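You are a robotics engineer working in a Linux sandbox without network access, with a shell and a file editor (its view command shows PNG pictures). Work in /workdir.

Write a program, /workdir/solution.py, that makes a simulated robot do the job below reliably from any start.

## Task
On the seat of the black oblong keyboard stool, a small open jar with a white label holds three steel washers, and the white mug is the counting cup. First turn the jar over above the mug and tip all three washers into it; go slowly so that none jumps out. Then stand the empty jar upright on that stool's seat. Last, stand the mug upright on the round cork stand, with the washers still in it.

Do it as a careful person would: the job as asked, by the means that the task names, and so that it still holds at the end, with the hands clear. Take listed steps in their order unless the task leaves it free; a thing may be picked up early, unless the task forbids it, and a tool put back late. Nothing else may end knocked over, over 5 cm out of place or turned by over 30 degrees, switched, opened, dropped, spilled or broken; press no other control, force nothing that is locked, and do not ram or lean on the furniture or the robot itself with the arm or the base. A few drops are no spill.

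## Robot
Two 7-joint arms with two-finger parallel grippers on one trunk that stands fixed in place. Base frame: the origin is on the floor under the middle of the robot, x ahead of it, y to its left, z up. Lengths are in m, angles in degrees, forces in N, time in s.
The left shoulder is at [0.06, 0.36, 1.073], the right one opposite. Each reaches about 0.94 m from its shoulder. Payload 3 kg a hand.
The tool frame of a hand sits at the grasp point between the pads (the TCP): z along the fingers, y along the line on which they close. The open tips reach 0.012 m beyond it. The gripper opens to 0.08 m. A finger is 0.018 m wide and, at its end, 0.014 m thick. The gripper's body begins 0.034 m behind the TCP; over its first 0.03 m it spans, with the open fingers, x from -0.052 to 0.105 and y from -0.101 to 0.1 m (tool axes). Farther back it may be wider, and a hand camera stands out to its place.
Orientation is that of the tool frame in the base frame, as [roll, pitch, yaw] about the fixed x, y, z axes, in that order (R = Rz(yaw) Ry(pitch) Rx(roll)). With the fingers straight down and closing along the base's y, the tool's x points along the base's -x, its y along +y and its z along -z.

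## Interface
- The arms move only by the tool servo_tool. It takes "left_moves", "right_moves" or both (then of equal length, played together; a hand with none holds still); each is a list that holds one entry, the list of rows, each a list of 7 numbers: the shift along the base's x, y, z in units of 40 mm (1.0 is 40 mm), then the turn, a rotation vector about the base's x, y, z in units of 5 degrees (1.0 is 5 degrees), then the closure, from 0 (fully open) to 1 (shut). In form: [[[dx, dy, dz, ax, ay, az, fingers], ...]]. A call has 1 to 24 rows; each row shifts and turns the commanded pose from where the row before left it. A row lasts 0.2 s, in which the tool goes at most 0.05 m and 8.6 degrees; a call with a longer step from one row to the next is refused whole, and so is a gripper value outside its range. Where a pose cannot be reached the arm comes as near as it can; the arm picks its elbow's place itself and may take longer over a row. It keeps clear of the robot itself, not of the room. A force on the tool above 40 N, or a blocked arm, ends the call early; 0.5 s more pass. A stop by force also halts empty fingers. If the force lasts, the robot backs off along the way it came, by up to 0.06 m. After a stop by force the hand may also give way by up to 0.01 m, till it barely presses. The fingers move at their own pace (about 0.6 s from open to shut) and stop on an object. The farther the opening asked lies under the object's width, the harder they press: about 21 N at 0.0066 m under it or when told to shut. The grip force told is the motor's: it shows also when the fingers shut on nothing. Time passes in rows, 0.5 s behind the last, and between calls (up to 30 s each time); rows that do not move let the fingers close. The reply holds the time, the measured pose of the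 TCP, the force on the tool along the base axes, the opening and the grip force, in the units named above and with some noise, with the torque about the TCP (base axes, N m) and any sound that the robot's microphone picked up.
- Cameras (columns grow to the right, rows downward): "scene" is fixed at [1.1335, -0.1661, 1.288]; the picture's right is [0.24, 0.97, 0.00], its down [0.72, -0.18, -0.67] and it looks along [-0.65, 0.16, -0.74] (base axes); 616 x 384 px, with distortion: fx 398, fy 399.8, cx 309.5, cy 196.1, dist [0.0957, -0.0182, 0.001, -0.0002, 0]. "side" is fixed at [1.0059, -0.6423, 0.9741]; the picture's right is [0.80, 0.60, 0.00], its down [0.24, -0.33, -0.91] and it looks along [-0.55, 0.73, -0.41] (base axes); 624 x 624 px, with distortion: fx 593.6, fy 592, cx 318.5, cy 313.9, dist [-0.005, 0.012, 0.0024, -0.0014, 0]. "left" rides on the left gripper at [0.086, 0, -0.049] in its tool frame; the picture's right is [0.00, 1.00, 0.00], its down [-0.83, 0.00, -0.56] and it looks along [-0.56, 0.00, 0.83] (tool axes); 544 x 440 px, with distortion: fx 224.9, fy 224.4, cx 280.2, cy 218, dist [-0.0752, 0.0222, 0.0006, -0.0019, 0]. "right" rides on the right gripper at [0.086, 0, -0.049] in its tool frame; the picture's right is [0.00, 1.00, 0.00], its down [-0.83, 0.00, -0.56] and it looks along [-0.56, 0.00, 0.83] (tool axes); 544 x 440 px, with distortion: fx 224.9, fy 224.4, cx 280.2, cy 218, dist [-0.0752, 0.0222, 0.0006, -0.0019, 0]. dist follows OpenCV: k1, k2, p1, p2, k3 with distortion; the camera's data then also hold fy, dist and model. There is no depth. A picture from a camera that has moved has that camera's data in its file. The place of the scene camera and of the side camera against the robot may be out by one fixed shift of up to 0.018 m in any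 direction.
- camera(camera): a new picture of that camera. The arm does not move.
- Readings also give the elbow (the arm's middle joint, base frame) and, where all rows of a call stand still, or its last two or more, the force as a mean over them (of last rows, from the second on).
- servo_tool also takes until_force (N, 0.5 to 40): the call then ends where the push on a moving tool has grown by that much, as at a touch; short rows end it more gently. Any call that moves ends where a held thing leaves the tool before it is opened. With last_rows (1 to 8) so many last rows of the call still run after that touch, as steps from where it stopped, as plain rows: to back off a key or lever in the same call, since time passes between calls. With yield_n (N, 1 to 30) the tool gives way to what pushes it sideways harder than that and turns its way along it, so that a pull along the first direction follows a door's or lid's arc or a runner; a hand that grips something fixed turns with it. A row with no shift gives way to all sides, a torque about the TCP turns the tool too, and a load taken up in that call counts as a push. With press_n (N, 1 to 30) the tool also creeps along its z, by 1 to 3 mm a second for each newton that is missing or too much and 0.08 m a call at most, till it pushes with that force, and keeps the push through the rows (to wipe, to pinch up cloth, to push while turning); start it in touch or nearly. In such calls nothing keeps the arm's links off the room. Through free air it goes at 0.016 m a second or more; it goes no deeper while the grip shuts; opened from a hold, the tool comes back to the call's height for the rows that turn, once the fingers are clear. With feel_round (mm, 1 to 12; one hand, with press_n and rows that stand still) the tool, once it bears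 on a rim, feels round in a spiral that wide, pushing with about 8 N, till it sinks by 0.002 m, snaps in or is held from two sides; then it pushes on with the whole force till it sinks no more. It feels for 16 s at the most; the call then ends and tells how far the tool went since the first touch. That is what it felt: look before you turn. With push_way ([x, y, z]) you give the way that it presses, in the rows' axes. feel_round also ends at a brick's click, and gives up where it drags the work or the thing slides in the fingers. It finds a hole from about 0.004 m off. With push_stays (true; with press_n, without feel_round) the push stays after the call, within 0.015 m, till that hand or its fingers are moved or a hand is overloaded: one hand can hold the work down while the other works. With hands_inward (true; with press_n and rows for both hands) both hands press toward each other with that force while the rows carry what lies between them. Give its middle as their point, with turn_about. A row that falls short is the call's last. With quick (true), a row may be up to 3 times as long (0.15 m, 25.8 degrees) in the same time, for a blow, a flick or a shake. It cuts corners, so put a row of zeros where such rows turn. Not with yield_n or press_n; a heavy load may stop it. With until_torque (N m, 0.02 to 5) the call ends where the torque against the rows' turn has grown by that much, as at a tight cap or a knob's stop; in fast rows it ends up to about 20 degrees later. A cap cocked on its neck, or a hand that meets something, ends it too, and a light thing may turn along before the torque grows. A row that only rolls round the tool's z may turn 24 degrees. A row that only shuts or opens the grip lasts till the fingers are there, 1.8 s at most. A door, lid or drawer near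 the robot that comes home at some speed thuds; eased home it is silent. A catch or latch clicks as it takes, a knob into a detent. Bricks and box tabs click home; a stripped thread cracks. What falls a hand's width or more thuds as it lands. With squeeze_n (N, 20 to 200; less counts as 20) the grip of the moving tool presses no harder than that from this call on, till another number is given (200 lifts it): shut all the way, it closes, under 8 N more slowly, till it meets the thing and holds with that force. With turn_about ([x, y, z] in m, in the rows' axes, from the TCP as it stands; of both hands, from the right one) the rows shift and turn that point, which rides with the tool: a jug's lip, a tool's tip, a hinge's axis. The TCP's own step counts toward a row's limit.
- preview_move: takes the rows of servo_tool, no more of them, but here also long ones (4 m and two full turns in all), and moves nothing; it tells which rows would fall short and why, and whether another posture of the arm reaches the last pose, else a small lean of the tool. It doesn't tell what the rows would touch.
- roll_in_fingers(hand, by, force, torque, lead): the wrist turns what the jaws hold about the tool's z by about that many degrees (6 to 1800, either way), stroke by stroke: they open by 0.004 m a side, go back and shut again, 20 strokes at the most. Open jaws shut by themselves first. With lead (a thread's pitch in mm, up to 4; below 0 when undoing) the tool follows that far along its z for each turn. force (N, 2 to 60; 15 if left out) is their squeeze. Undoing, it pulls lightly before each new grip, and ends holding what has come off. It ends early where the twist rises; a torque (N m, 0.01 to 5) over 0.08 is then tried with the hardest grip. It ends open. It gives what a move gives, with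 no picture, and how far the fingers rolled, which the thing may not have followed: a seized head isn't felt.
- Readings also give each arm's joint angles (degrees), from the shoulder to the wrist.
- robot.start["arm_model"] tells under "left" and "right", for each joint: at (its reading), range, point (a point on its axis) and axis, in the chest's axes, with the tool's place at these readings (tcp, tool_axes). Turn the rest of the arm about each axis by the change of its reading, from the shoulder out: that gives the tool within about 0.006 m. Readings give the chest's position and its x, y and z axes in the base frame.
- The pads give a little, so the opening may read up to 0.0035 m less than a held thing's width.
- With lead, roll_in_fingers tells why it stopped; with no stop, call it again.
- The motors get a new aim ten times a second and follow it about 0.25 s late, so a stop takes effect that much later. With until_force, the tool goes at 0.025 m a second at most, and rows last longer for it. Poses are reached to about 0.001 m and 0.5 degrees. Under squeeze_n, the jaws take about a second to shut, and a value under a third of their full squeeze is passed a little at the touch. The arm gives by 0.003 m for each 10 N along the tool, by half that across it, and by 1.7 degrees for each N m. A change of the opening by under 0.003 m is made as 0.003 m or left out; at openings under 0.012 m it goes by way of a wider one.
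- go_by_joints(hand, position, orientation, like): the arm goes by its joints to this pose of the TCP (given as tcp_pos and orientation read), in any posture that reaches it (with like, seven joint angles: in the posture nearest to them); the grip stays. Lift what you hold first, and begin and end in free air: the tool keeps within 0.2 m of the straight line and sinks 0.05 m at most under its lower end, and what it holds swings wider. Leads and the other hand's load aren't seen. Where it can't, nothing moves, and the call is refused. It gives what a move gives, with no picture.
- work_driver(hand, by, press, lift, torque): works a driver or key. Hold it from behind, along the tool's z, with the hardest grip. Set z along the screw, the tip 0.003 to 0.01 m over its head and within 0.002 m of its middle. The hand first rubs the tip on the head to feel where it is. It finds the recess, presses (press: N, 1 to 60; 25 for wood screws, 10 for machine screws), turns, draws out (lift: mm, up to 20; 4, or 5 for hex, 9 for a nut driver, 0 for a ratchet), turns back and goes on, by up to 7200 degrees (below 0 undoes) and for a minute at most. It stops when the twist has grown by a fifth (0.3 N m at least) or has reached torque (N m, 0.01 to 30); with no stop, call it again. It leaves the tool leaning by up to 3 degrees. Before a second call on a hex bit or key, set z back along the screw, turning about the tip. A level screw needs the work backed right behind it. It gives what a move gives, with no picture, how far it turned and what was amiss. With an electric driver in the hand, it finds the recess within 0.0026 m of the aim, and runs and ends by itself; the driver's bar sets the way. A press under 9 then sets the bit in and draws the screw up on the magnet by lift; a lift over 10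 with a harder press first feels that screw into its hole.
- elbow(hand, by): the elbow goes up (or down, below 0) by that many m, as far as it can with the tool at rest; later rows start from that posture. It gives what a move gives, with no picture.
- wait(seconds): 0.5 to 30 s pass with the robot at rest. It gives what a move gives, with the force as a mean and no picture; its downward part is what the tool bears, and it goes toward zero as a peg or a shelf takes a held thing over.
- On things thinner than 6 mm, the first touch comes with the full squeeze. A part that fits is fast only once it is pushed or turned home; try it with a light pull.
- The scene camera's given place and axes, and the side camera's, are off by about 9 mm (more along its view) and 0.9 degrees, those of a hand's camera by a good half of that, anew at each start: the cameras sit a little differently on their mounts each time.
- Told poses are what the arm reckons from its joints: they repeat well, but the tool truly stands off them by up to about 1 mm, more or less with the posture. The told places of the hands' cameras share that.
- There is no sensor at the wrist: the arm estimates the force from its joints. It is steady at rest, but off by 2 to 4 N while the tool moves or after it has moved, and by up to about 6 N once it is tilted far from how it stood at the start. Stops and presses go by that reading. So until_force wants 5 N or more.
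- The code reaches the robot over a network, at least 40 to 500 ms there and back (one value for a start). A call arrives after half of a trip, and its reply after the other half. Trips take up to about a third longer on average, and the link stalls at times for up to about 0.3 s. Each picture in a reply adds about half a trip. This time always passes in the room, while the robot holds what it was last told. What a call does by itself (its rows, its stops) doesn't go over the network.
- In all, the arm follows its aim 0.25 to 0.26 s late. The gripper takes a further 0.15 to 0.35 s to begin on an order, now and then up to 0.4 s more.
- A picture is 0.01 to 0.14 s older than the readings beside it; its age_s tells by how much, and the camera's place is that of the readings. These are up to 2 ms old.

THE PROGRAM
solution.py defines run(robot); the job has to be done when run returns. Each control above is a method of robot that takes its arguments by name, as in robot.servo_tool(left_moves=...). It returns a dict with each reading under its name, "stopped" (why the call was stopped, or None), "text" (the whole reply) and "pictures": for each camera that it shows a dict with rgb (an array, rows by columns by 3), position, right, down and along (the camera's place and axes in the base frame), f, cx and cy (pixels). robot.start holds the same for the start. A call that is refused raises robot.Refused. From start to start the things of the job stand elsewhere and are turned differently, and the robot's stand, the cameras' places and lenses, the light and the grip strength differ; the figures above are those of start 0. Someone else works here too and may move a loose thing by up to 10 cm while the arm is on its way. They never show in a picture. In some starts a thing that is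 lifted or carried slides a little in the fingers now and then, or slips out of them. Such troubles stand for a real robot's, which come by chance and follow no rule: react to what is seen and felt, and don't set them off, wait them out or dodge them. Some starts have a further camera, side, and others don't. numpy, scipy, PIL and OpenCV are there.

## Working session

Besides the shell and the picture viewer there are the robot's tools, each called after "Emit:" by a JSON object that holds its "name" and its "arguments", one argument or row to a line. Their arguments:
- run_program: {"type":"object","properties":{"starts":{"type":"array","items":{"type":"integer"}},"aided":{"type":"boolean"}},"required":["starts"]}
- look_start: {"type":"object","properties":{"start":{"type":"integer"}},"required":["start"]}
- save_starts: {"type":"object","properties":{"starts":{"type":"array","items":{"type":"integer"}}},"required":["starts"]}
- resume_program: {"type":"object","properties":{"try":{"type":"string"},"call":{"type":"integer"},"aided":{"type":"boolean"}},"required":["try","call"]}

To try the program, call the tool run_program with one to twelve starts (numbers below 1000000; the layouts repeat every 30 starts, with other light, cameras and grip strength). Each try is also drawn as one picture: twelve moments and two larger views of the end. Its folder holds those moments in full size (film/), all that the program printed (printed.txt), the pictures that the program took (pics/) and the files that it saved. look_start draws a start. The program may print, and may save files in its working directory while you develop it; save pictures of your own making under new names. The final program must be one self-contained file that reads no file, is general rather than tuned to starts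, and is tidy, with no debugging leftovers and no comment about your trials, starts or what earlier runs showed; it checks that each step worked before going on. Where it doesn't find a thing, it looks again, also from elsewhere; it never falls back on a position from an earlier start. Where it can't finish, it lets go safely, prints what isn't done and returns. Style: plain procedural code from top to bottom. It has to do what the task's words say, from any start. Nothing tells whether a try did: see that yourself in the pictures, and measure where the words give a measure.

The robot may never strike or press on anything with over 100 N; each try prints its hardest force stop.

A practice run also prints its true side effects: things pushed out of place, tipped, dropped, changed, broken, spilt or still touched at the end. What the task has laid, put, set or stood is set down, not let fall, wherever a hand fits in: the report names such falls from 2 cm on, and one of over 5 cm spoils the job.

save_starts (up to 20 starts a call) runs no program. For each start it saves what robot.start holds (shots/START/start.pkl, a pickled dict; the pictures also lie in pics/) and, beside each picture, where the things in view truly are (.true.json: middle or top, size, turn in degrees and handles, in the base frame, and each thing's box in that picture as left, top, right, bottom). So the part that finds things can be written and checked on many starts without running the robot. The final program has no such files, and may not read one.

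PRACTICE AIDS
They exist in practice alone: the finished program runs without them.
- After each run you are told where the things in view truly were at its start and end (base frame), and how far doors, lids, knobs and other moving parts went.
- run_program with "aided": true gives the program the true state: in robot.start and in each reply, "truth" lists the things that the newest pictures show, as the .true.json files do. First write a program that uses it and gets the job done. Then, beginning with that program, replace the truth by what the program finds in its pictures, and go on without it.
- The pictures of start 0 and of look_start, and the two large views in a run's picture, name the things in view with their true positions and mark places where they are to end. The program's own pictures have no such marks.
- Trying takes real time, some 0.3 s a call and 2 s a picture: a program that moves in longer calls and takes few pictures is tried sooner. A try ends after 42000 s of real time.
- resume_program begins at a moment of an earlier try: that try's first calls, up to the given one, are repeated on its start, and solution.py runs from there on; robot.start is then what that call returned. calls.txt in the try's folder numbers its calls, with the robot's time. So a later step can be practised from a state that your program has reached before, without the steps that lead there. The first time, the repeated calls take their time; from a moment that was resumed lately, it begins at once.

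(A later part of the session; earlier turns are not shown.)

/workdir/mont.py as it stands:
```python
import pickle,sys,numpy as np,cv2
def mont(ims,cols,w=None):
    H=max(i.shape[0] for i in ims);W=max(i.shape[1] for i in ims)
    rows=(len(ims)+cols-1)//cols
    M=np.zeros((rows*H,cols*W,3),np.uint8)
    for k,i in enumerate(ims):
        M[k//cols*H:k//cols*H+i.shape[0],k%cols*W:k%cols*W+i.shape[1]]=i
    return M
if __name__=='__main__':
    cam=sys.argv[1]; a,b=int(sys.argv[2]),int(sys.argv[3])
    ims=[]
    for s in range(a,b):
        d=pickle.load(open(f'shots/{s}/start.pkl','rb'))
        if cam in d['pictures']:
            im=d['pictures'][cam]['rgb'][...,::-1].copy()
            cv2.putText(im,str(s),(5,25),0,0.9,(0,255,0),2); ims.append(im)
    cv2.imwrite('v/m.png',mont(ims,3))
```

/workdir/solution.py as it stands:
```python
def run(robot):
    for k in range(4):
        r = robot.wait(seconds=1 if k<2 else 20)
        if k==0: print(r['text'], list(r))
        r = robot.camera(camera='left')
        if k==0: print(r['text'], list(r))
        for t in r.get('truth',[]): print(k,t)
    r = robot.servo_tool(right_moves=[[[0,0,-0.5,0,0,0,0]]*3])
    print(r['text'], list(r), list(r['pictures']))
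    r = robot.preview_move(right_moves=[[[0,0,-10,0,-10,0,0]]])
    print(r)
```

View /workdir/v/m.png

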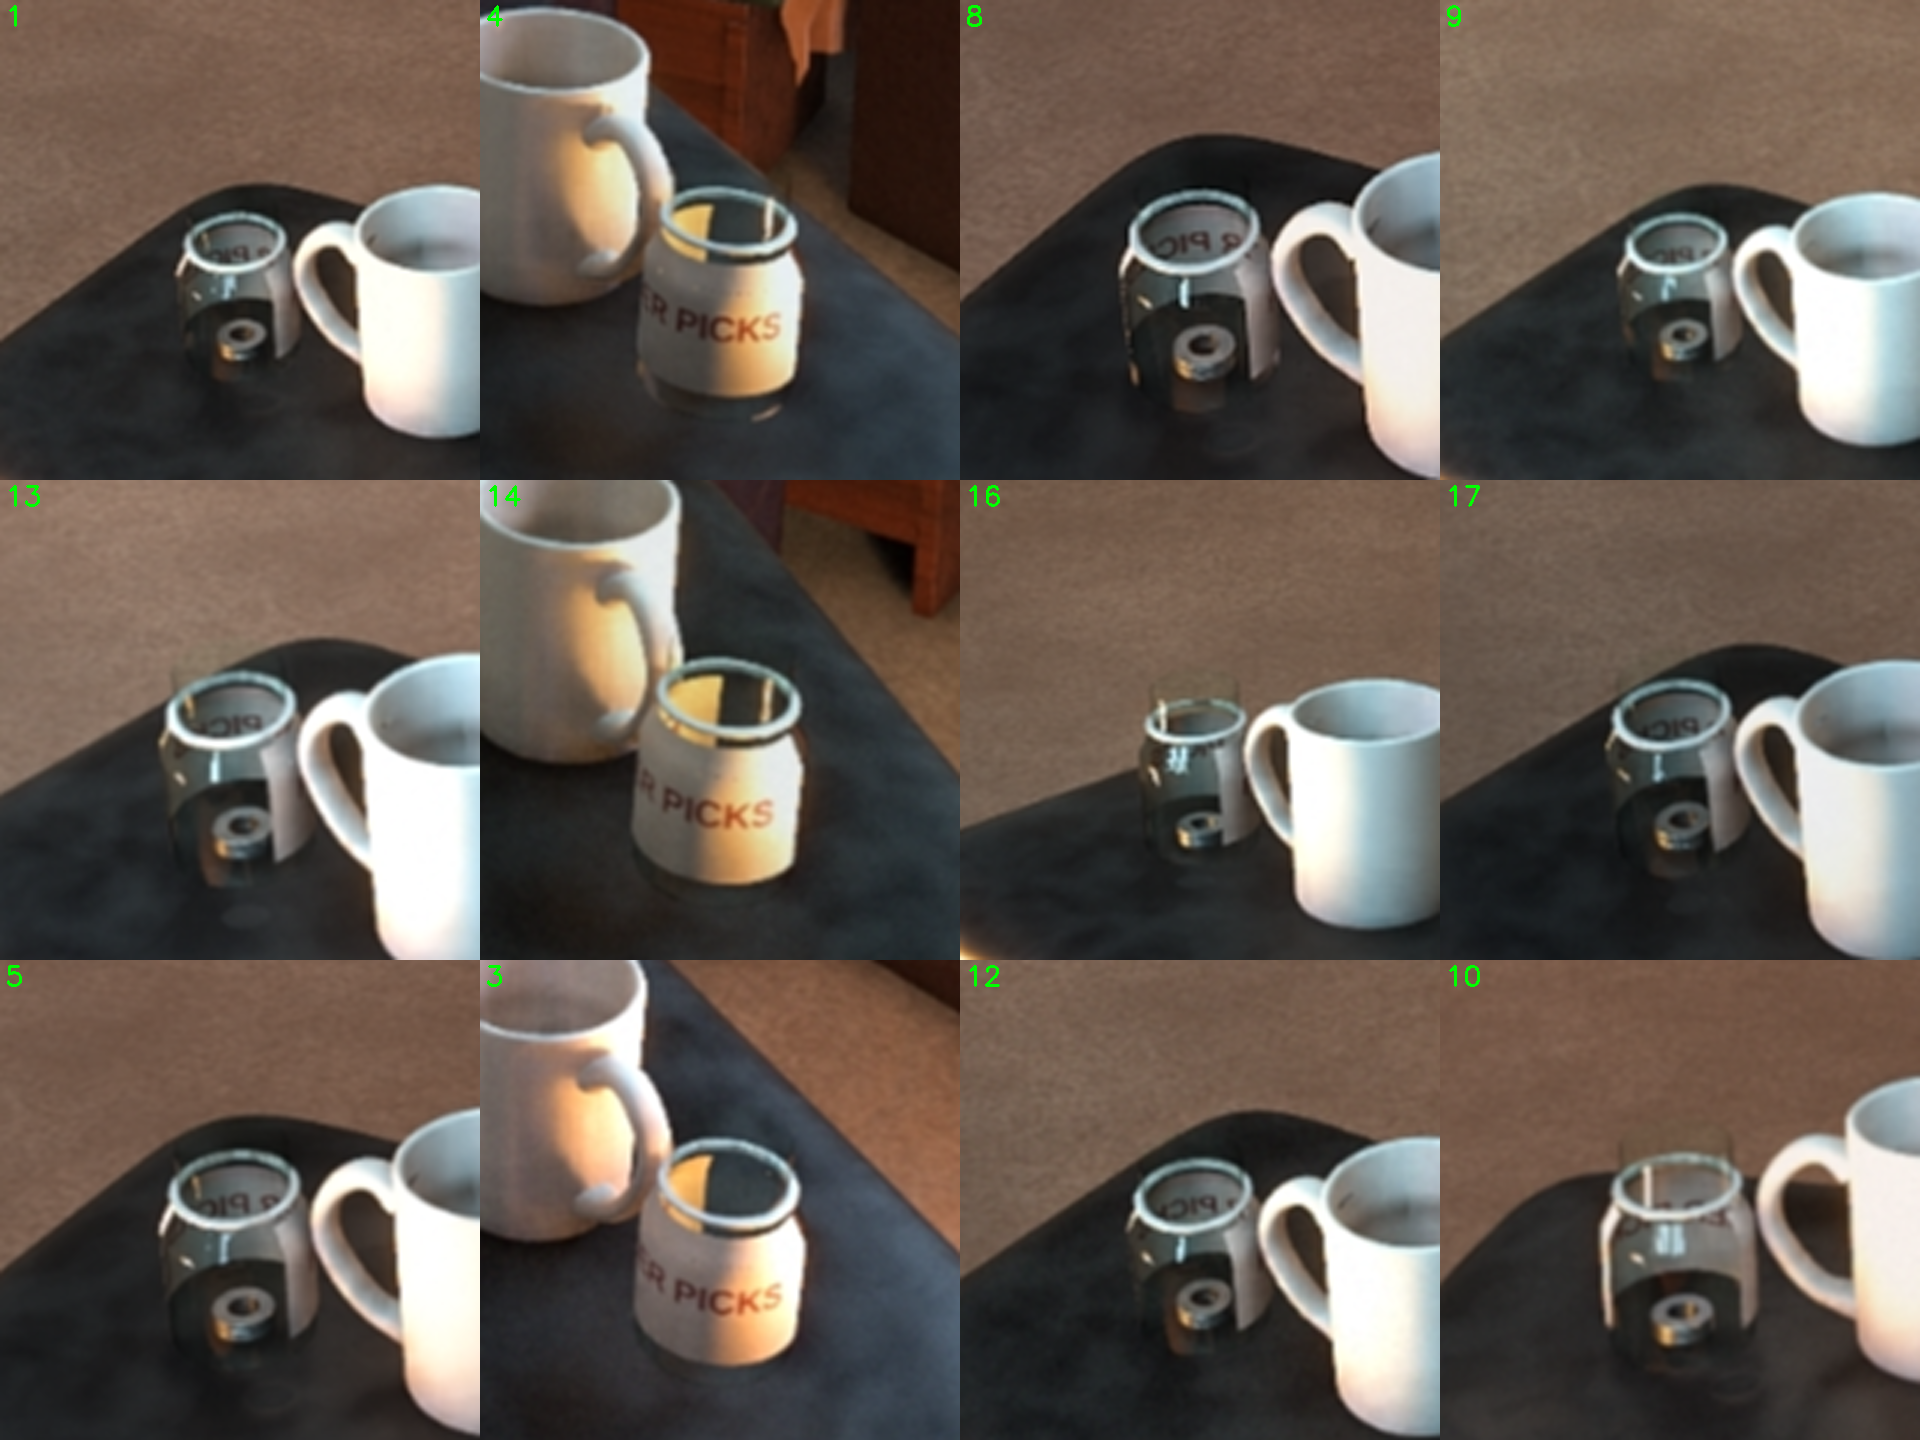

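```bash
cd /workdir; cat > kin.py <<'E'
import numpy as np, pickle
from scipy.spatial.transform import Rotation as Rot
def rotm(axis,ang):
    x,y,z=axis;c,s=np.cos(ang),np.sin(ang);C=1-c
    return np.array([[c+x*x*C,x*y*C-z*s,x*z*C+y*s],[y*x*C+z*s,c+y*y*C,y*z*C-x*s],[z*x*C-y*s,z*y*C+x*s,c+z*z*C]])
class Arm:
    def __init__(s,start,hand):
        m=start['arm_model'][hand]; c=np.array(start['chest position'])
        s.q0=np.radians(m['at']); s.lim=np.radians(m['range']); s.P=np.array(m['point'])+c
        s.A=np.array(m['axis']); s.A/=np.linalg.norm(s.A,axis=1)[:,None]
        s.t=np.array(m['tcp'])+c; s.R=Rot.from_matrix(np.array(m['tool_axes']).T).as_matrix()
    def fk(s,q):
        R=np.eye(3);t=np.zeros(3);P=[];A=[]
        for i in range(7):
            p=R@s.P[i]+t;a=R@s.A[i];P.append(p);A.append(a)
            Ri=rotm(a,q[i]-s.q0[i]); R=Ri@R; t=Ri@(t-p)+p
        return R@s.t+t,R@s.R,np.array(P),np.array(A)
    def ik(s,p,R,q,margin=np.radians(3),it=80,center=0.0):
        q=np.array(q,float);lo=s.lim[:,0]+margin;hi=s.lim[:,1]-margin
        for k in range(it):
            t,Rc,P,A=s.fk(q)
            e=np.r_[p-t,0.3*Rot.from_matrix(R@Rc.T).as_rotvec()]
            J=np.r_[np.cross(A,t-P).T,0.3*A.T]
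            w=np.ones(7)
            for _ in range(3):
                Jw=J*w; dq=w*(Jw.T@np.linalg.solve(Jw@Jw.T+1e-4*np.eye(6),e))
                bad=((q+dq<lo)&(q<=lo+1e-6))|((q+dq>hi)&(q>=hi-1e-6))
                if not bad.any():break
                w[bad]=0
            if center and k<it-10:
                u=(q-(lo+hi)/2)/((hi-lo)/2); g=-center*u**5
                dq+=g-np.linalg.pinv(J)@(J@g)
            n=np.abs(dq).max()
            if n>0.3:dq*=0.3/n
            q=np.clip(q+dq,lo,hi)
            if not center and np.linalg.norm(e)<2e-4:break
        return q,np.linalg.norm(e)
    def marg(s,q): return np.degrees(np.minimum(q-s.lim[:,0],s.lim[:,1]-q))
def side_R(az,pitch,roll=0):
    az,pitch,roll=np.radians([az,pitch,roll])
    z=np.array([np.cos(az)*np.cos(pitch),np.sin(az)*np.cos(pitch),-np.sin(pitch)])
    y=np.array([np.sin(az),-np.cos(az),0]); x=np.cross(y,z)
    return np.c_[x,y,z]@rotm([0,0,1],roll)
E
python3 - <<'E'
from kin import *
np.set_printoptions(precision=0,suppress=True,linewidth=200)
d=pickle.load(open('shots/0/start.pkl','rb'))
a=Arm(d,'right')
rng=np.random.default_rng(0)
print(side_R(0,90), side_R(0,0))
for jy in(-0.11,-0.21):
 for az in (0,20,40,60,75,90):
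  for pitch in (15,):
    sols=[]
    for k in range(25):
        q,e=a.ik(np.array([0.652,jy,0.515]),side_R(az,pitch),rng.uniform(a.lim[:,0],a.lim[:,1]),center=0.1,it=70)
        if e<1e-3 and not any(np.abs(q-s).max()<0.3 for s in sols): sols.append(q)
    for q in sols:
        P=a.fk(q)[2]
        print(jy,az,pitch,np.degrees(q),'m',a.marg(q).min().round(),'elbow',P[3]*100,'wrist',P[4]*100)
E
```

```text
[[ 1.  0.  0.]
 [ 0. -1.  0.]
 [ 0.  0. -1.]] [[ 0.  0.  1.]
 [ 0. -1.  0.]
 [ 1.  0.  0.]]
-0.11 0 15 [  48.   89.  -17.   80. -133.   55.    4.] m 10.0 elbow [ 29. -14. 100.] wrist [ 47. -10.  65.]
-0.11 0 15 [-119.  -96.  148.   78. -120.   44.   12.] m 3.0 elbow [ 25. -11.  97.] wrist [47. -9. 65.]
-0.11 20 15 [  57.   94.  -30.   83. -151.   57.   26.] m 5.0 elbow [ 26. -12.  98.] wrist [ 47. -14.  65.]
-0.11 20 15 [-13.  96.  32.  84. 156.  60. -30.] m 3.0 elbow [ 37. -39.  97.] wrist [ 50. -21.  64.]
-0.11 20 15 [-120.  -96.  148.   83. -148.   55.   28.] m 3.0 elbow [ 25. -12.  97.] wrist [ 47. -13.  64.]
-0.11 40 15 [  3.  87.  13.  82. 145.  59.  -5.] m 12.0 elbow [ 38. -32. 101.] wrist [ 52. -23.  65.]
-0.11 60 15 [  6.  89.   7.  76. 121.  61.   9.] m 10.0 elbow [ 38. -32. 100.] wrist [ 55. -26.  65.]
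-0.11 60 15 [-143.  -93.  154.   80.  154.   79.   27.] m 6.0 elbow [ 33. -20.  98.] wrist [ 53. -25.  64.]
-0.11 75 15 [ 0. 93. 12. 67. 95. 60. 19.] m 6.0 elbow [ 37. -34.  98.] wrist [ 58. -27.  65.]
-0.11 75 15 [-150.  -96.  155.   70.  135.   83.   28.] m 3.0 elbow [ 34. -24.  97.] wrist [ 57. -27.  64.]
-0.21 0 15 [-121.  -96.  147.   87. -131.   49.   25.] m 3.0 elbow [ 26. -12.  97.] wrist [ 47. -17.  65.]
-0.21 0 15 [  49.   90.  -25.   89. -138.   56.   18.] m 9.0 elbow [ 29. -14. 100.] wrist [ 47. -18.  65.]
-0.21 20 15 [  54.   96.  -32.   92. -156.   65.   34.] m 3.0 elbow [ 27. -14.  97.] wrist [ 47. -23.  64.]
-0.21 20 15 [-22.  92.  27.  90. 147.  60. -25.] m 7.0 elbow [ 36. -44.  99.] wrist [ 50. -31.  65.]
-0.21 20 15 [-126.  -96.  148.   92. -156.   65.   34.] m 3.0 elbow [ 27. -14.  97.] wrist [ 47. -23.  64.]
-0.21 40 15 [ 149.  -96. -146.   84.  114.   43.  -14.] m 3.0 elbow [ 35. -48.  97.] wrist [ 53. -34.  65.]
-0.21 40 15 [-18.  89.  21.  86. 125.  54.  -8.] m 10.0 elbow [ 37. -43. 100.] wrist [ 52. -33.  65.]
-0.21 60 15 [-150.  -94.  150.   83.  149.   88.   27.] m 5.0 elbow [ 35. -24.  98.] wrist [ 53. -35.  64.]
-0.21 60 15 [ -9.  88.  10.  79. 107.  61.   9.] m 11.0 elbow [ 38. -40. 100.] wrist [ 55. -36.  65.]
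-0.21 60 15 [ 151.  -96. -147.   79.   82.   43.    8.] m 3.0 elbow [ 35. -47.  97.] wrist [ 55. -36.  65.]
-0.21 60 15 [ 13.  88. -12.  81. 129.  77.  17.] m 11.0 elbow [ 37. -31. 100.] wrist [ 54. -35.  65.]
-0.21 75 15 [-1. 91. -1. 70. 98. 72. 20.] m 8.0 elbow [ 37. -37.  98.] wrist [ 58. -37.  65.]
-0.21 75 15 [ 157.  -96. -153.   71.   66.   53.   22.] m 3.0 elbow [ 36. -45.  97.] wrist [ 57. -37.  65.]
-0.21 75 15 [-18.  94.  21.  70.  74.  57.  20.] m 5.0 elbow [ 36. -43.  97.] wrist [ 58. -37.  65.]
```

```bash
cd /workdir; cat > lib.py <<'E'
import numpy as np, pickle
from scipy.spatial.transform import Rotation as Rot
S={}
def keep(r):
    S['r']=r
    if r.get('stopped'): print('STOPPED',r['stopped'])
    return r
def pose(h):
    r=S['r']; return np.array(r[h+'_tcp_pos']),Rot.from_euler('xyz',r[h+'_orientation'],degrees=True).as_matrix()
def rows_to(p0,R0,p,R,g,v=0.04,w=7):
    rv=np.degrees(Rot.from_matrix(R@R0.T).as_rotvec()); d=p-p0
    n=max(1,int(np.ceil(max(np.linalg.norm(d)/v,np.linalg.norm(rv)/w))))
    return [[*(d/n/0.04),*(rv/n/5),g]]*n
def move(robot,h,p,R,g,v=0.04,w=7,**kw):
    rows=rows_to(*pose(h),np.array(p),R,g,v,w)
    for i in range(0,len(rows),24):
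        r=keep(robot.servo_tool(**{h+'_moves':[[list(map(float,x)) for x in rows[i:i+24]]]},**kw))
        if r['stopped']:break
    return r
def joints(robot,h,p,R,q):
    return keep(robot.go_by_joints(hand=h,position=list(map(float,p)),orientation=list(map(float,Rot.from_matrix(R).as_euler('xyz',degrees=True))),like=list(map(float,np.degrees(q)))))
def rep(h,tag=''):
    r=S['r']; print(tag,h,r['time_s'],r[h+'_tcp_pos'],r[h+'_orientation'],'q',r[h+'_joint angles'],'w',r[h+'_width'],r[h+'_gripper_force'],'F',r[h+'_contact_force'],'T',r[h+'_wrist_torque'],[ (k,v) for k,v in r.items() if 'sound' in k or 'hear' in k])
SH=[]
def shot(robot,c,tag=''):
    r=keep(robot.camera(camera=c)); r=dict(r); r['tag']=tag; SH.append(r); return r
def dump(): pickle.dump(SH,open('shots.pkl','wb'))
E
cat > mk.sh <<'E'
#!/bin/bash
cat kin.py lib.py $1 > solution.py
E
chmod +x mk.sh
cat > e1.py <<'E'
def run(robot):
    keep(robot.start); A={h:Arm(robot.start,h) for h in('left','right')}
    T={t['name']:t for t in robot.start['truth']}
    jar=np.array(T['small jar']['centre']); mug=np.array(T['mug']['centre'])+[0,0.019,0]
    CAM=np.array([0.086,0,-0.049])
    seedR=np.radians([6,70,7,76,121,30,9]); seedL=np.radians([20,50,0,90,0,0,-165])
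    def look(h,c,az,pitch,seed,how='j'):
        R=side_R(az,pitch); p=np.array(c)-R@CAM
        q,e=A[h].ik(p,R,seed,center=0.1)
        print('ik',e,np.degrees(q).round())
        try:
            if how=='j': joints(robot,h,p,R,q)
            else: move(robot,h,p,R,0)
        except robot.Refused as ex: print('refused',ex); return
        rep(h); shot(robot,h)
    # left
    look('left',[0.66,0.08,0.80],-30,60,seedL)
    look('left',[0.66,0.12,0.70],-30,60,seedL,'s')
    look('left',mug+[0,0,0.22],-30,56,seedL,'s')
    look('left',mug+[0,0,0.18],-30,45,seedL,'s')
    look('left',jar+[0,0,0.20],-35,50,seedL,'s')
    look('left',mug+[-0.05,0.17,0.2],-50,45,seedL,'s')
    look('left',mug+[0,0.3,0.3],-50,45,seedL,'s')
    look('right',jar+[0,0,0.3],40,50,seedR)
    look('right',jar+[0,0,0.19],40,50,seedR,'s')
    look('right',jar+[-0.04,-0.07,0.17],60,30,seedR,'s')
    R=side_R(60,15)
    for back in (0.09,0.06,0.03):
        move(robot,'right',jar+[0,0,0.01]-R[:,2]*back,R,0,v=0.015); rep('right'); shot(robot,'right')
    shot(robot,'side'); shot(robot,'scene'); shot(robot,'left')
    dump()
E
./mk.sh e1.py
```

```text
(no output)
```

Emit:
{"name": "run_program", "arguments": {
  "starts": [5],
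  "aided": true
}}

```text
start 5: the program crashed; ended at 5 s after 2 calls; force stops 0; side effects: none; picture: runs/004_start5/film.png
truly, at the start (base frame, m): small jar middle [0.652, -0.16, 0.509], turned -90.0 degrees; mug middle [0.652, -0.071, 0.514], turned -92.0 degrees; washer middle [0.65, -0.16, 0.472], turned -90.0 degrees; washer middle [0.65, -0.16, 0.474], turned -90.0 degrees; washer middle [0.65, -0.16, 0.477], turned -90.0 degrees; stool seat top [0.651, -0.052, 0.468], turned -100.0 degrees; cork record stand middle [0.667, 0.135, 0.474], turned -92.0 degrees
truly, at the end (base frame, m): small jar middle [0.652, -0.16, 0.509], turned -90.0 degrees; mug middle [0.652, -0.071, 0.514], turned -92.0 degrees; washer middle [0.65, -0.16, 0.472], turned -90.0 degrees; washer middle [0.65, -0.16, 0.474], turned -90.0 degrees; washer middle [0.65, -0.16, 0.477], turned -90.0 degrees; stool seat top [0.651, -0.052, 0.468], turned -100.0 degrees; cork record stand middle [0.667, 0.135, 0.474], turned -92.0 degrees; keyboard stool middle [0.651, -0.052, 0.234], turned -100.0 degrees
ik 3.4077722600720414e-16 [  30.   51.  -12.  119.  -33.  -23. -151.]
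 left 4.8 [0.6172, 0.1051, 0.7148] [-179.9, -30.2, -30.0] q [30.5, 50.7, -13.3, 118.9, -33.9, -23.2, -150.0] w 0.0799 0.1 F [0.1, -0.7, 0.7] T [0.1, -0.03, -0.03] []
ik 4.845549539151346e-16 [  25.   66.  -11.  110.  -28.  -30. -158.]
Traceback (most recent call last):
  File "solution.py", line 88, in run
    look('left',[0.66,0.12,0.70],-30,60,seedL,'s')
    ~~~~^^^^^^^^^^^^^^^^^^^^^^^^^^^^^^^^^^^^^^^^^^
  File "solution.py", line 83, in look
    else: move(robot,h,p,R,0)
          ~~~~^^^^^^^^^^^^^^^
  File "solution.py", line 58, in move
    rows=rows_to(*pose(h),np.array(p),R,g,v,w)
                  ~~~~^^^
  File "solution.py", line 52, in pose
    r=S['r']; return np.array(r[h+'_tcp_pos']),Rot.from_euler('xyz',r[h+'_orientation'],degrees=True).as_matrix()
                              ~^^^^^^^^^^^^^^
KeyError: 'left_tcp_pos'
```

```bash
cd /workdir; python3 - <<'E'
s=open('lib.py').read()
s=s.replace("    S['r']=r\n","    S['r']={**S.get('r',{}),**r}\n").replace("r=keep(robot.camera(camera=c)); r=dict(r);","keep(robot.camera(camera=c)); r=dict(S['r']);")
open('lib.py','w').write(s)
E
./mk.sh e1.py; head -30 runs/002_start11/printed.txt | tail -14
```

```text
right_gripper_force: 0.1
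right_joint angles: [7.9, 7.8, 5.3, 143.8, -1.5, 28.3, 14.5]
right_elbow: [0.1823, -0.3349, 1.375]
chest position: [0.0001, -0.0002, 1.073]
chest axes: [[1.0, 0.0, 0.0], [0.0, 1.0, 0.0], [0.0, 0.0, 1.0]] ['stopped', 'text', 'time_s', 'left_tcp_pos', 'left_orientation', 'left_contact_force', 'left_mean force', 'left_wrist_torque', 'left_width', 'left_gripper_force', 'left_joint angles', 'left_elbow', 'right_tcp_pos', 'right_orientation', 'right_contact_force', 'right_mean force', 'right_wrist_torque', 'right_width', 'right_gripper_force', 'right_joint angles', 'right_elbow', 'chest position', 'chest axes', 'truth', 'pictures']
taken ['stopped', 'text', 'taken', 'truth', 'pictures']
0 {'name': 'small jar', 'centre': [0.652, -0.16, 0.509], 'size': [0.058, 0.058, 0.086], 'yaw': -90.0, 'tilt': 3, 'foot_top_z': [0.465, 0.554]}
0 {'name': 'mug', 'centre': [0.652, -0.071, 0.514], 'size': [0.116, 0.078, 0.095], 'yaw': -92.0, 'tilt': 1, 'foot_top_z': [0.465, 0.563], 'handles': [[0.65, -0.125, 0.521]]}
0 {'name': 'washer', 'centre': [0.65, -0.16, 0.477], 'size': [0.024, 0.024, 0.003], 'yaw': -90.0, 'tilt': 3, 'foot_top_z': [0.475, 0.479]}
0 {'name': 'stool seat', 'top': [0.651, -0.052, 0.468], 'size': [0.4, 0.22], 'yaw': -100.0}
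0 {'name': 'vinyl record', 'centre': [0.666, 0.176, 0.48], 'size': [0.3, 0.3, 0.002], 'yaw': -66.0, 'tilt': 7, 'foot_top_z': [0.456, 0.505]}
1 {'name': 'small jar', 'centre': [0.652, -0.16, 0.509], 'size': [0.058, 0.058, 0.086], 'yaw': -90.0, 'tilt': 3, 'foot_top_z': [0.465, 0.554]}
1 {'name': 'mug', 'centre': [0.652, -0.071, 0.514], 'size': [0.116, 0.078, 0.095], 'yaw': -92.0, 'tilt': 1, 'foot_top_z': [0.465, 0.563], 'handles': [[0.65, -0.125, 0.521]]}
1 {'name': 'washer', 'centre': [0.65, -0.16, 0.477], 'size': [0.024, 0.024, 0.003], 'yaw': -90.0, 'tilt': 3, 'foot_top_z': [0.475, 0.479]}
```

Emit:
{"name": "run_program", "arguments": {
  "starts": [5],
  "aided": true
}}

```text
start 5: the program ran to its end; ended at 29 s after 29 calls; force stops 0; side effects: none; picture: runs/005_start5/film.png
truly, at the start (base frame, m): small jar middle [0.652, -0.16, 0.509], turned -90.0 degrees; mug middle [0.652, -0.071, 0.514], turned -92.0 degrees; washer middle [0.65, -0.16, 0.472], turned -90.0 degrees; washer middle [0.65, -0.16, 0.474], turned -90.0 degrees; washer middle [0.65, -0.16, 0.477], turned -90.0 degrees; stool seat top [0.651, -0.052, 0.468], turned -100.0 degrees; cork record stand middle [0.667, 0.135, 0.474], turned -92.0 degrees
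truly, at the end (base frame, m): small jar middle [0.652, -0.16, 0.509], turned -90.0 degrees; mug middle [0.652, -0.071, 0.514], turned -92.0 degrees; washer middle [0.65, -0.16, 0.472], turned -90.0 degrees; washer middle [0.65, -0.16, 0.474], turned -90.0 degrees; washer middle [0.65, -0.16, 0.477], turned -90.0 degrees; stool seat top [0.651, -0.052, 0.468], turned -100.0 degrees; cork record stand middle [0.667, 0.135, 0.474], turned -92.0 degrees; keyboard stool middle [0.651, -0.052, 0.234], turned -100.0 degrees
.  -30. -158.]
 left 6.2 [0.6161, 0.1449, 0.6148] [179.8, -30.1, -29.9] q [29.1, 67.6, -16.0, 109.0, -33.1, -31.2, -149.4] w 0.0799 0.0 F [-0.6, 0.5, 0.0] T [-0.15, -0.13, 0.1] []
ik 2.9531193186780076e-16 [  47.   68.  -17.   99.  -20.  -21. -144.]
 left 8.0 [0.6143, -0.0304, 0.6456] [-179.7, -33.6, -30.0] q [47.1, 67.8, -17.0, 99.2, -20.6, -20.6, -143.3] w 0.0799 0.1 F [-0.8, 0.0, -0.5] T [-0.07, -0.17, 0.1] []
ik 0.007161148654329259 [  48.   82.  -15.   86.   -0.  -30. -158.]
 left 9.2 [0.6291, -0.0388, 0.5981] [179.9, -45.2, -29.8] q [52.2, 84.0, -22.1, 86.8, -4.3, -32.4, -147.0] w 0.0799 0.0 F [-1.1, -0.4, 0.7] T [0.03, -0.11, 0.1] []
ik 1.4900861319338198e-15 [  52.   83.  -18.   74.  -17.  -16. -141.]
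 left 11.3 [0.6239, -0.1396, 0.6152] [180.0, -40.1, -35.2] q [51.0, 82.8, -16.2, 74.3, -13.6, -16.0, -146.2] w 0.0799 0.1 F [-1.2, 1.2, 0.9] T [-0.11, -0.08, 0.04] []
ik 0.023370683444068334 [ -14.   75.   22.  112.  -38.  -30. -206.]
 left 16.3 [0.5852, 0.1381, 0.6197] [-179.6, -45.0, -50.4] q [-41.4, 91.0, 47.5, 98.6, -163.1, 8.8, -108.7] w 0.0799 0.1 F [0.0, -1.1, 0.9] T [0.34, 0.2, 0.2] []
ik 7.83964555373044e-16 [ -31.   61.   21.  115.  -70.  -26. -182.]
 left 18.0 [0.6347, 0.2678, 0.7187] [179.6, -45.1, -49.6] q [-47.2, 72.7, 41.3, 100.6, -139.4, -8.9, -124.2] w 0.0799 0.2 F [-2.7, 0.5, -0.6] T [0.03, -0.39, 0.09] []
ik 8.032693019965371e-16 [ 21.  44.  -2. 112. 134.  21.  29.]
 right 22.1 [0.6254, -0.1819, 0.7166] [179.9, -39.9, 40.1] q [20.4, 44.0, -1.9, 112.2, 134.5, 20.1, 28.1] w 0.0799 0.1 F [4.1, -0.1, -0.7] T [0.16, 0.4, -0.23] []
ik 3.3767449239828733e-16 [ 19.  61.  -2. 101. 141.  24.  20.]
 right 23.4 [0.6261, -0.1828, 0.606] [-179.8, -40.2, 39.9] q [21.7, 60.9, -4.3, 101.1, 141.0, 26.1, 22.7] w 0.0799 0.1 F [4.2, -0.6, 1.9] T [0.05, 0.49, -0.1] []
ik 4.588558501536117e-16 [-12.  69.  14. 102. 108.  44.   6.]
 right 25.2 [0.6114, -0.2298, 0.58] [-179.8, -59.9, 59.8] q [10.7, 67.0, -7.8, 104.2, 121.7, 60.7, 13.3] w 0.0799 0.1 F [6.1, 0.1, 2.5] T [-0.09, 0.65, 0.06] []
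 right 26.5 [0.6081, -0.2354, 0.5428] [179.1, -75.0, 60.6] q [2.9, 79.0, -5.5, 95.2, 120.6, 76.6, 7.8] w 0.0799 0.0 F [7.2, 0.1, 1.8] T [0.11, 0.74, 0.22] []
 right 27.8 [0.6232, -0.2102, 0.5335] [179.3, -74.9, 60.8] q [4.4, 81.5, -4.0, 90.3, 121.4, 73.8, 9.2] w 0.0799 0.0 F [7.8, -0.1, 1.9] T [0.15, 0.4, 0.45] []
 right 28.9 [0.6373, -0.185, 0.5263] [-178.6, -74.9, 58.9] q [6.9, 83.8, -3.5, 85.6, 123.3, 71.6, 11.5] w 0.0799 0.1 F [6.5, -0.4, 1.6] T [0.29, 0.44, 0.06] []
```

```bash
cd /workdir; ls runs/005_start5 runs/005_start5/pics | head -60; python3 - <<'E'
import pickle,cv2
from mont import mont
SH=pickle.load(open('runs/005_start5/shots.pkl','rb'))
ims=[]
for k,r in enumerate(SH):
    for c,p in r['pictures'].items():
        im=p['rgb'][...,::-1].copy()
        im=cv2.resize(im,(544,440)) if im.shape[0]!=440 else im
        cv2.putText(im,f'{k}{c}',(5,25),0,0.9,(0,255,0),2); ims.append(im)
cv2.imwrite('v/m.png',mont(ims,4))
E
```

```text
runs/005_start5:
calls.txt
film
film.png
pics
printed.txt
shots.pkl
solution.py

runs/005_start5/pics:
000_left.json
000_left.png
000_right.json
000_right.png
000_scene.json
000_scene.png
000_side.json
000_side.png
002_left.json
002_left.png
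005_left.json
005_left.png
007_left.json
007_left.png
009_left.json
009_left.png
012_left.json
012_left.png
014_left.json
014_left.png
017_left.json
017_left.png
020_right.json
020_right.png
022_right.json
022_right.png
024_right.json
024_right.png
026_right.json
026_right.png
029_right.json
029_right.png
031_right.json
031_right.png
032_side.json
032_side.png
033_scene.json
033_scene.png
034_left.json
034_left.png
```

View /workdir/v/m.png

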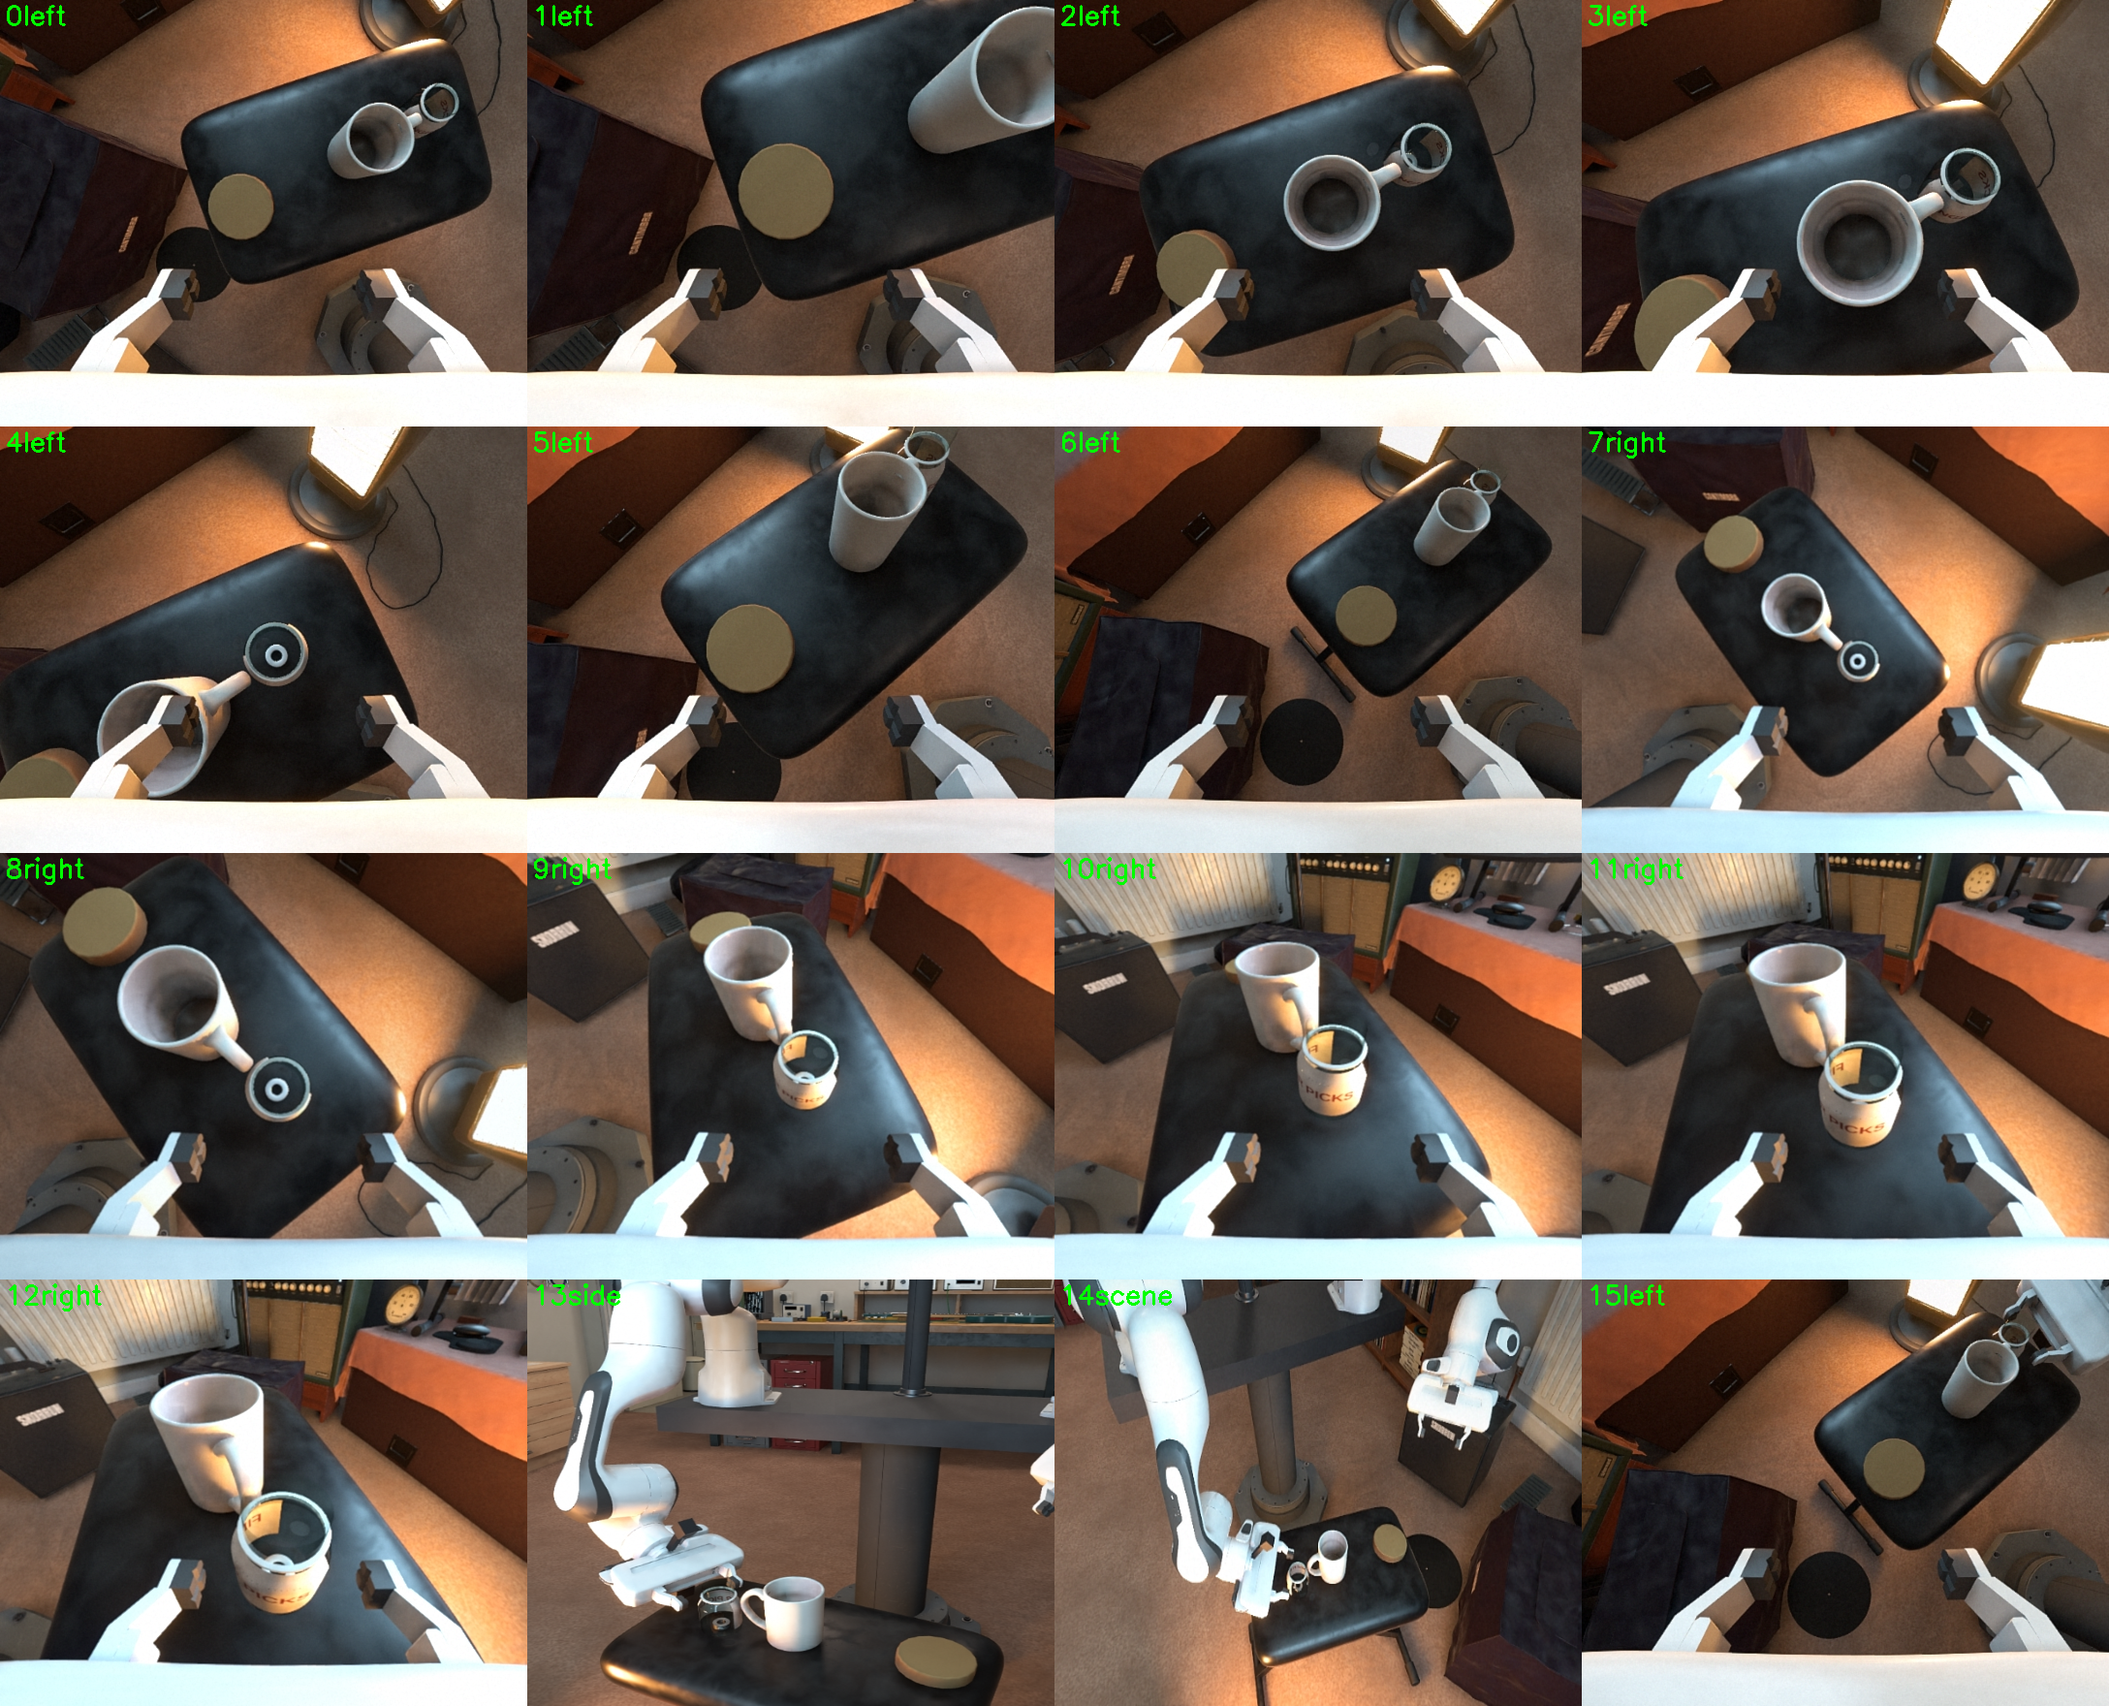

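```bash
cd /workdir; python3 - <<'E'
import pickle,cv2
from mont import mont
SH=pickle.load(open('runs/005_start5/shots.pkl','rb'))
a=SH[13]['pictures']['side']['rgb'][300:580,40:400,::-1]
d=pickle.load(open('shots/11/start.pkl','rb'))
b=d['pictures']['side']['rgb'][0:280,80:440,::-1]
d=pickle.load(open('shots/10/start.pkl','rb'))
c=d['pictures']['scene']['rgb'][0:280,256:616,::-1]
e=SH[12]['pictures']['right']['rgb'][120:400,120:480,::-1]
cv2.imwrite('v/m.png',mont([cv2.resize(x,None,fx=2.6,fy=2.6,interpolation=cv2.INTER_CUBIC) for x in (a,b,c,e)],2))
E
```

```text
(no output)
```

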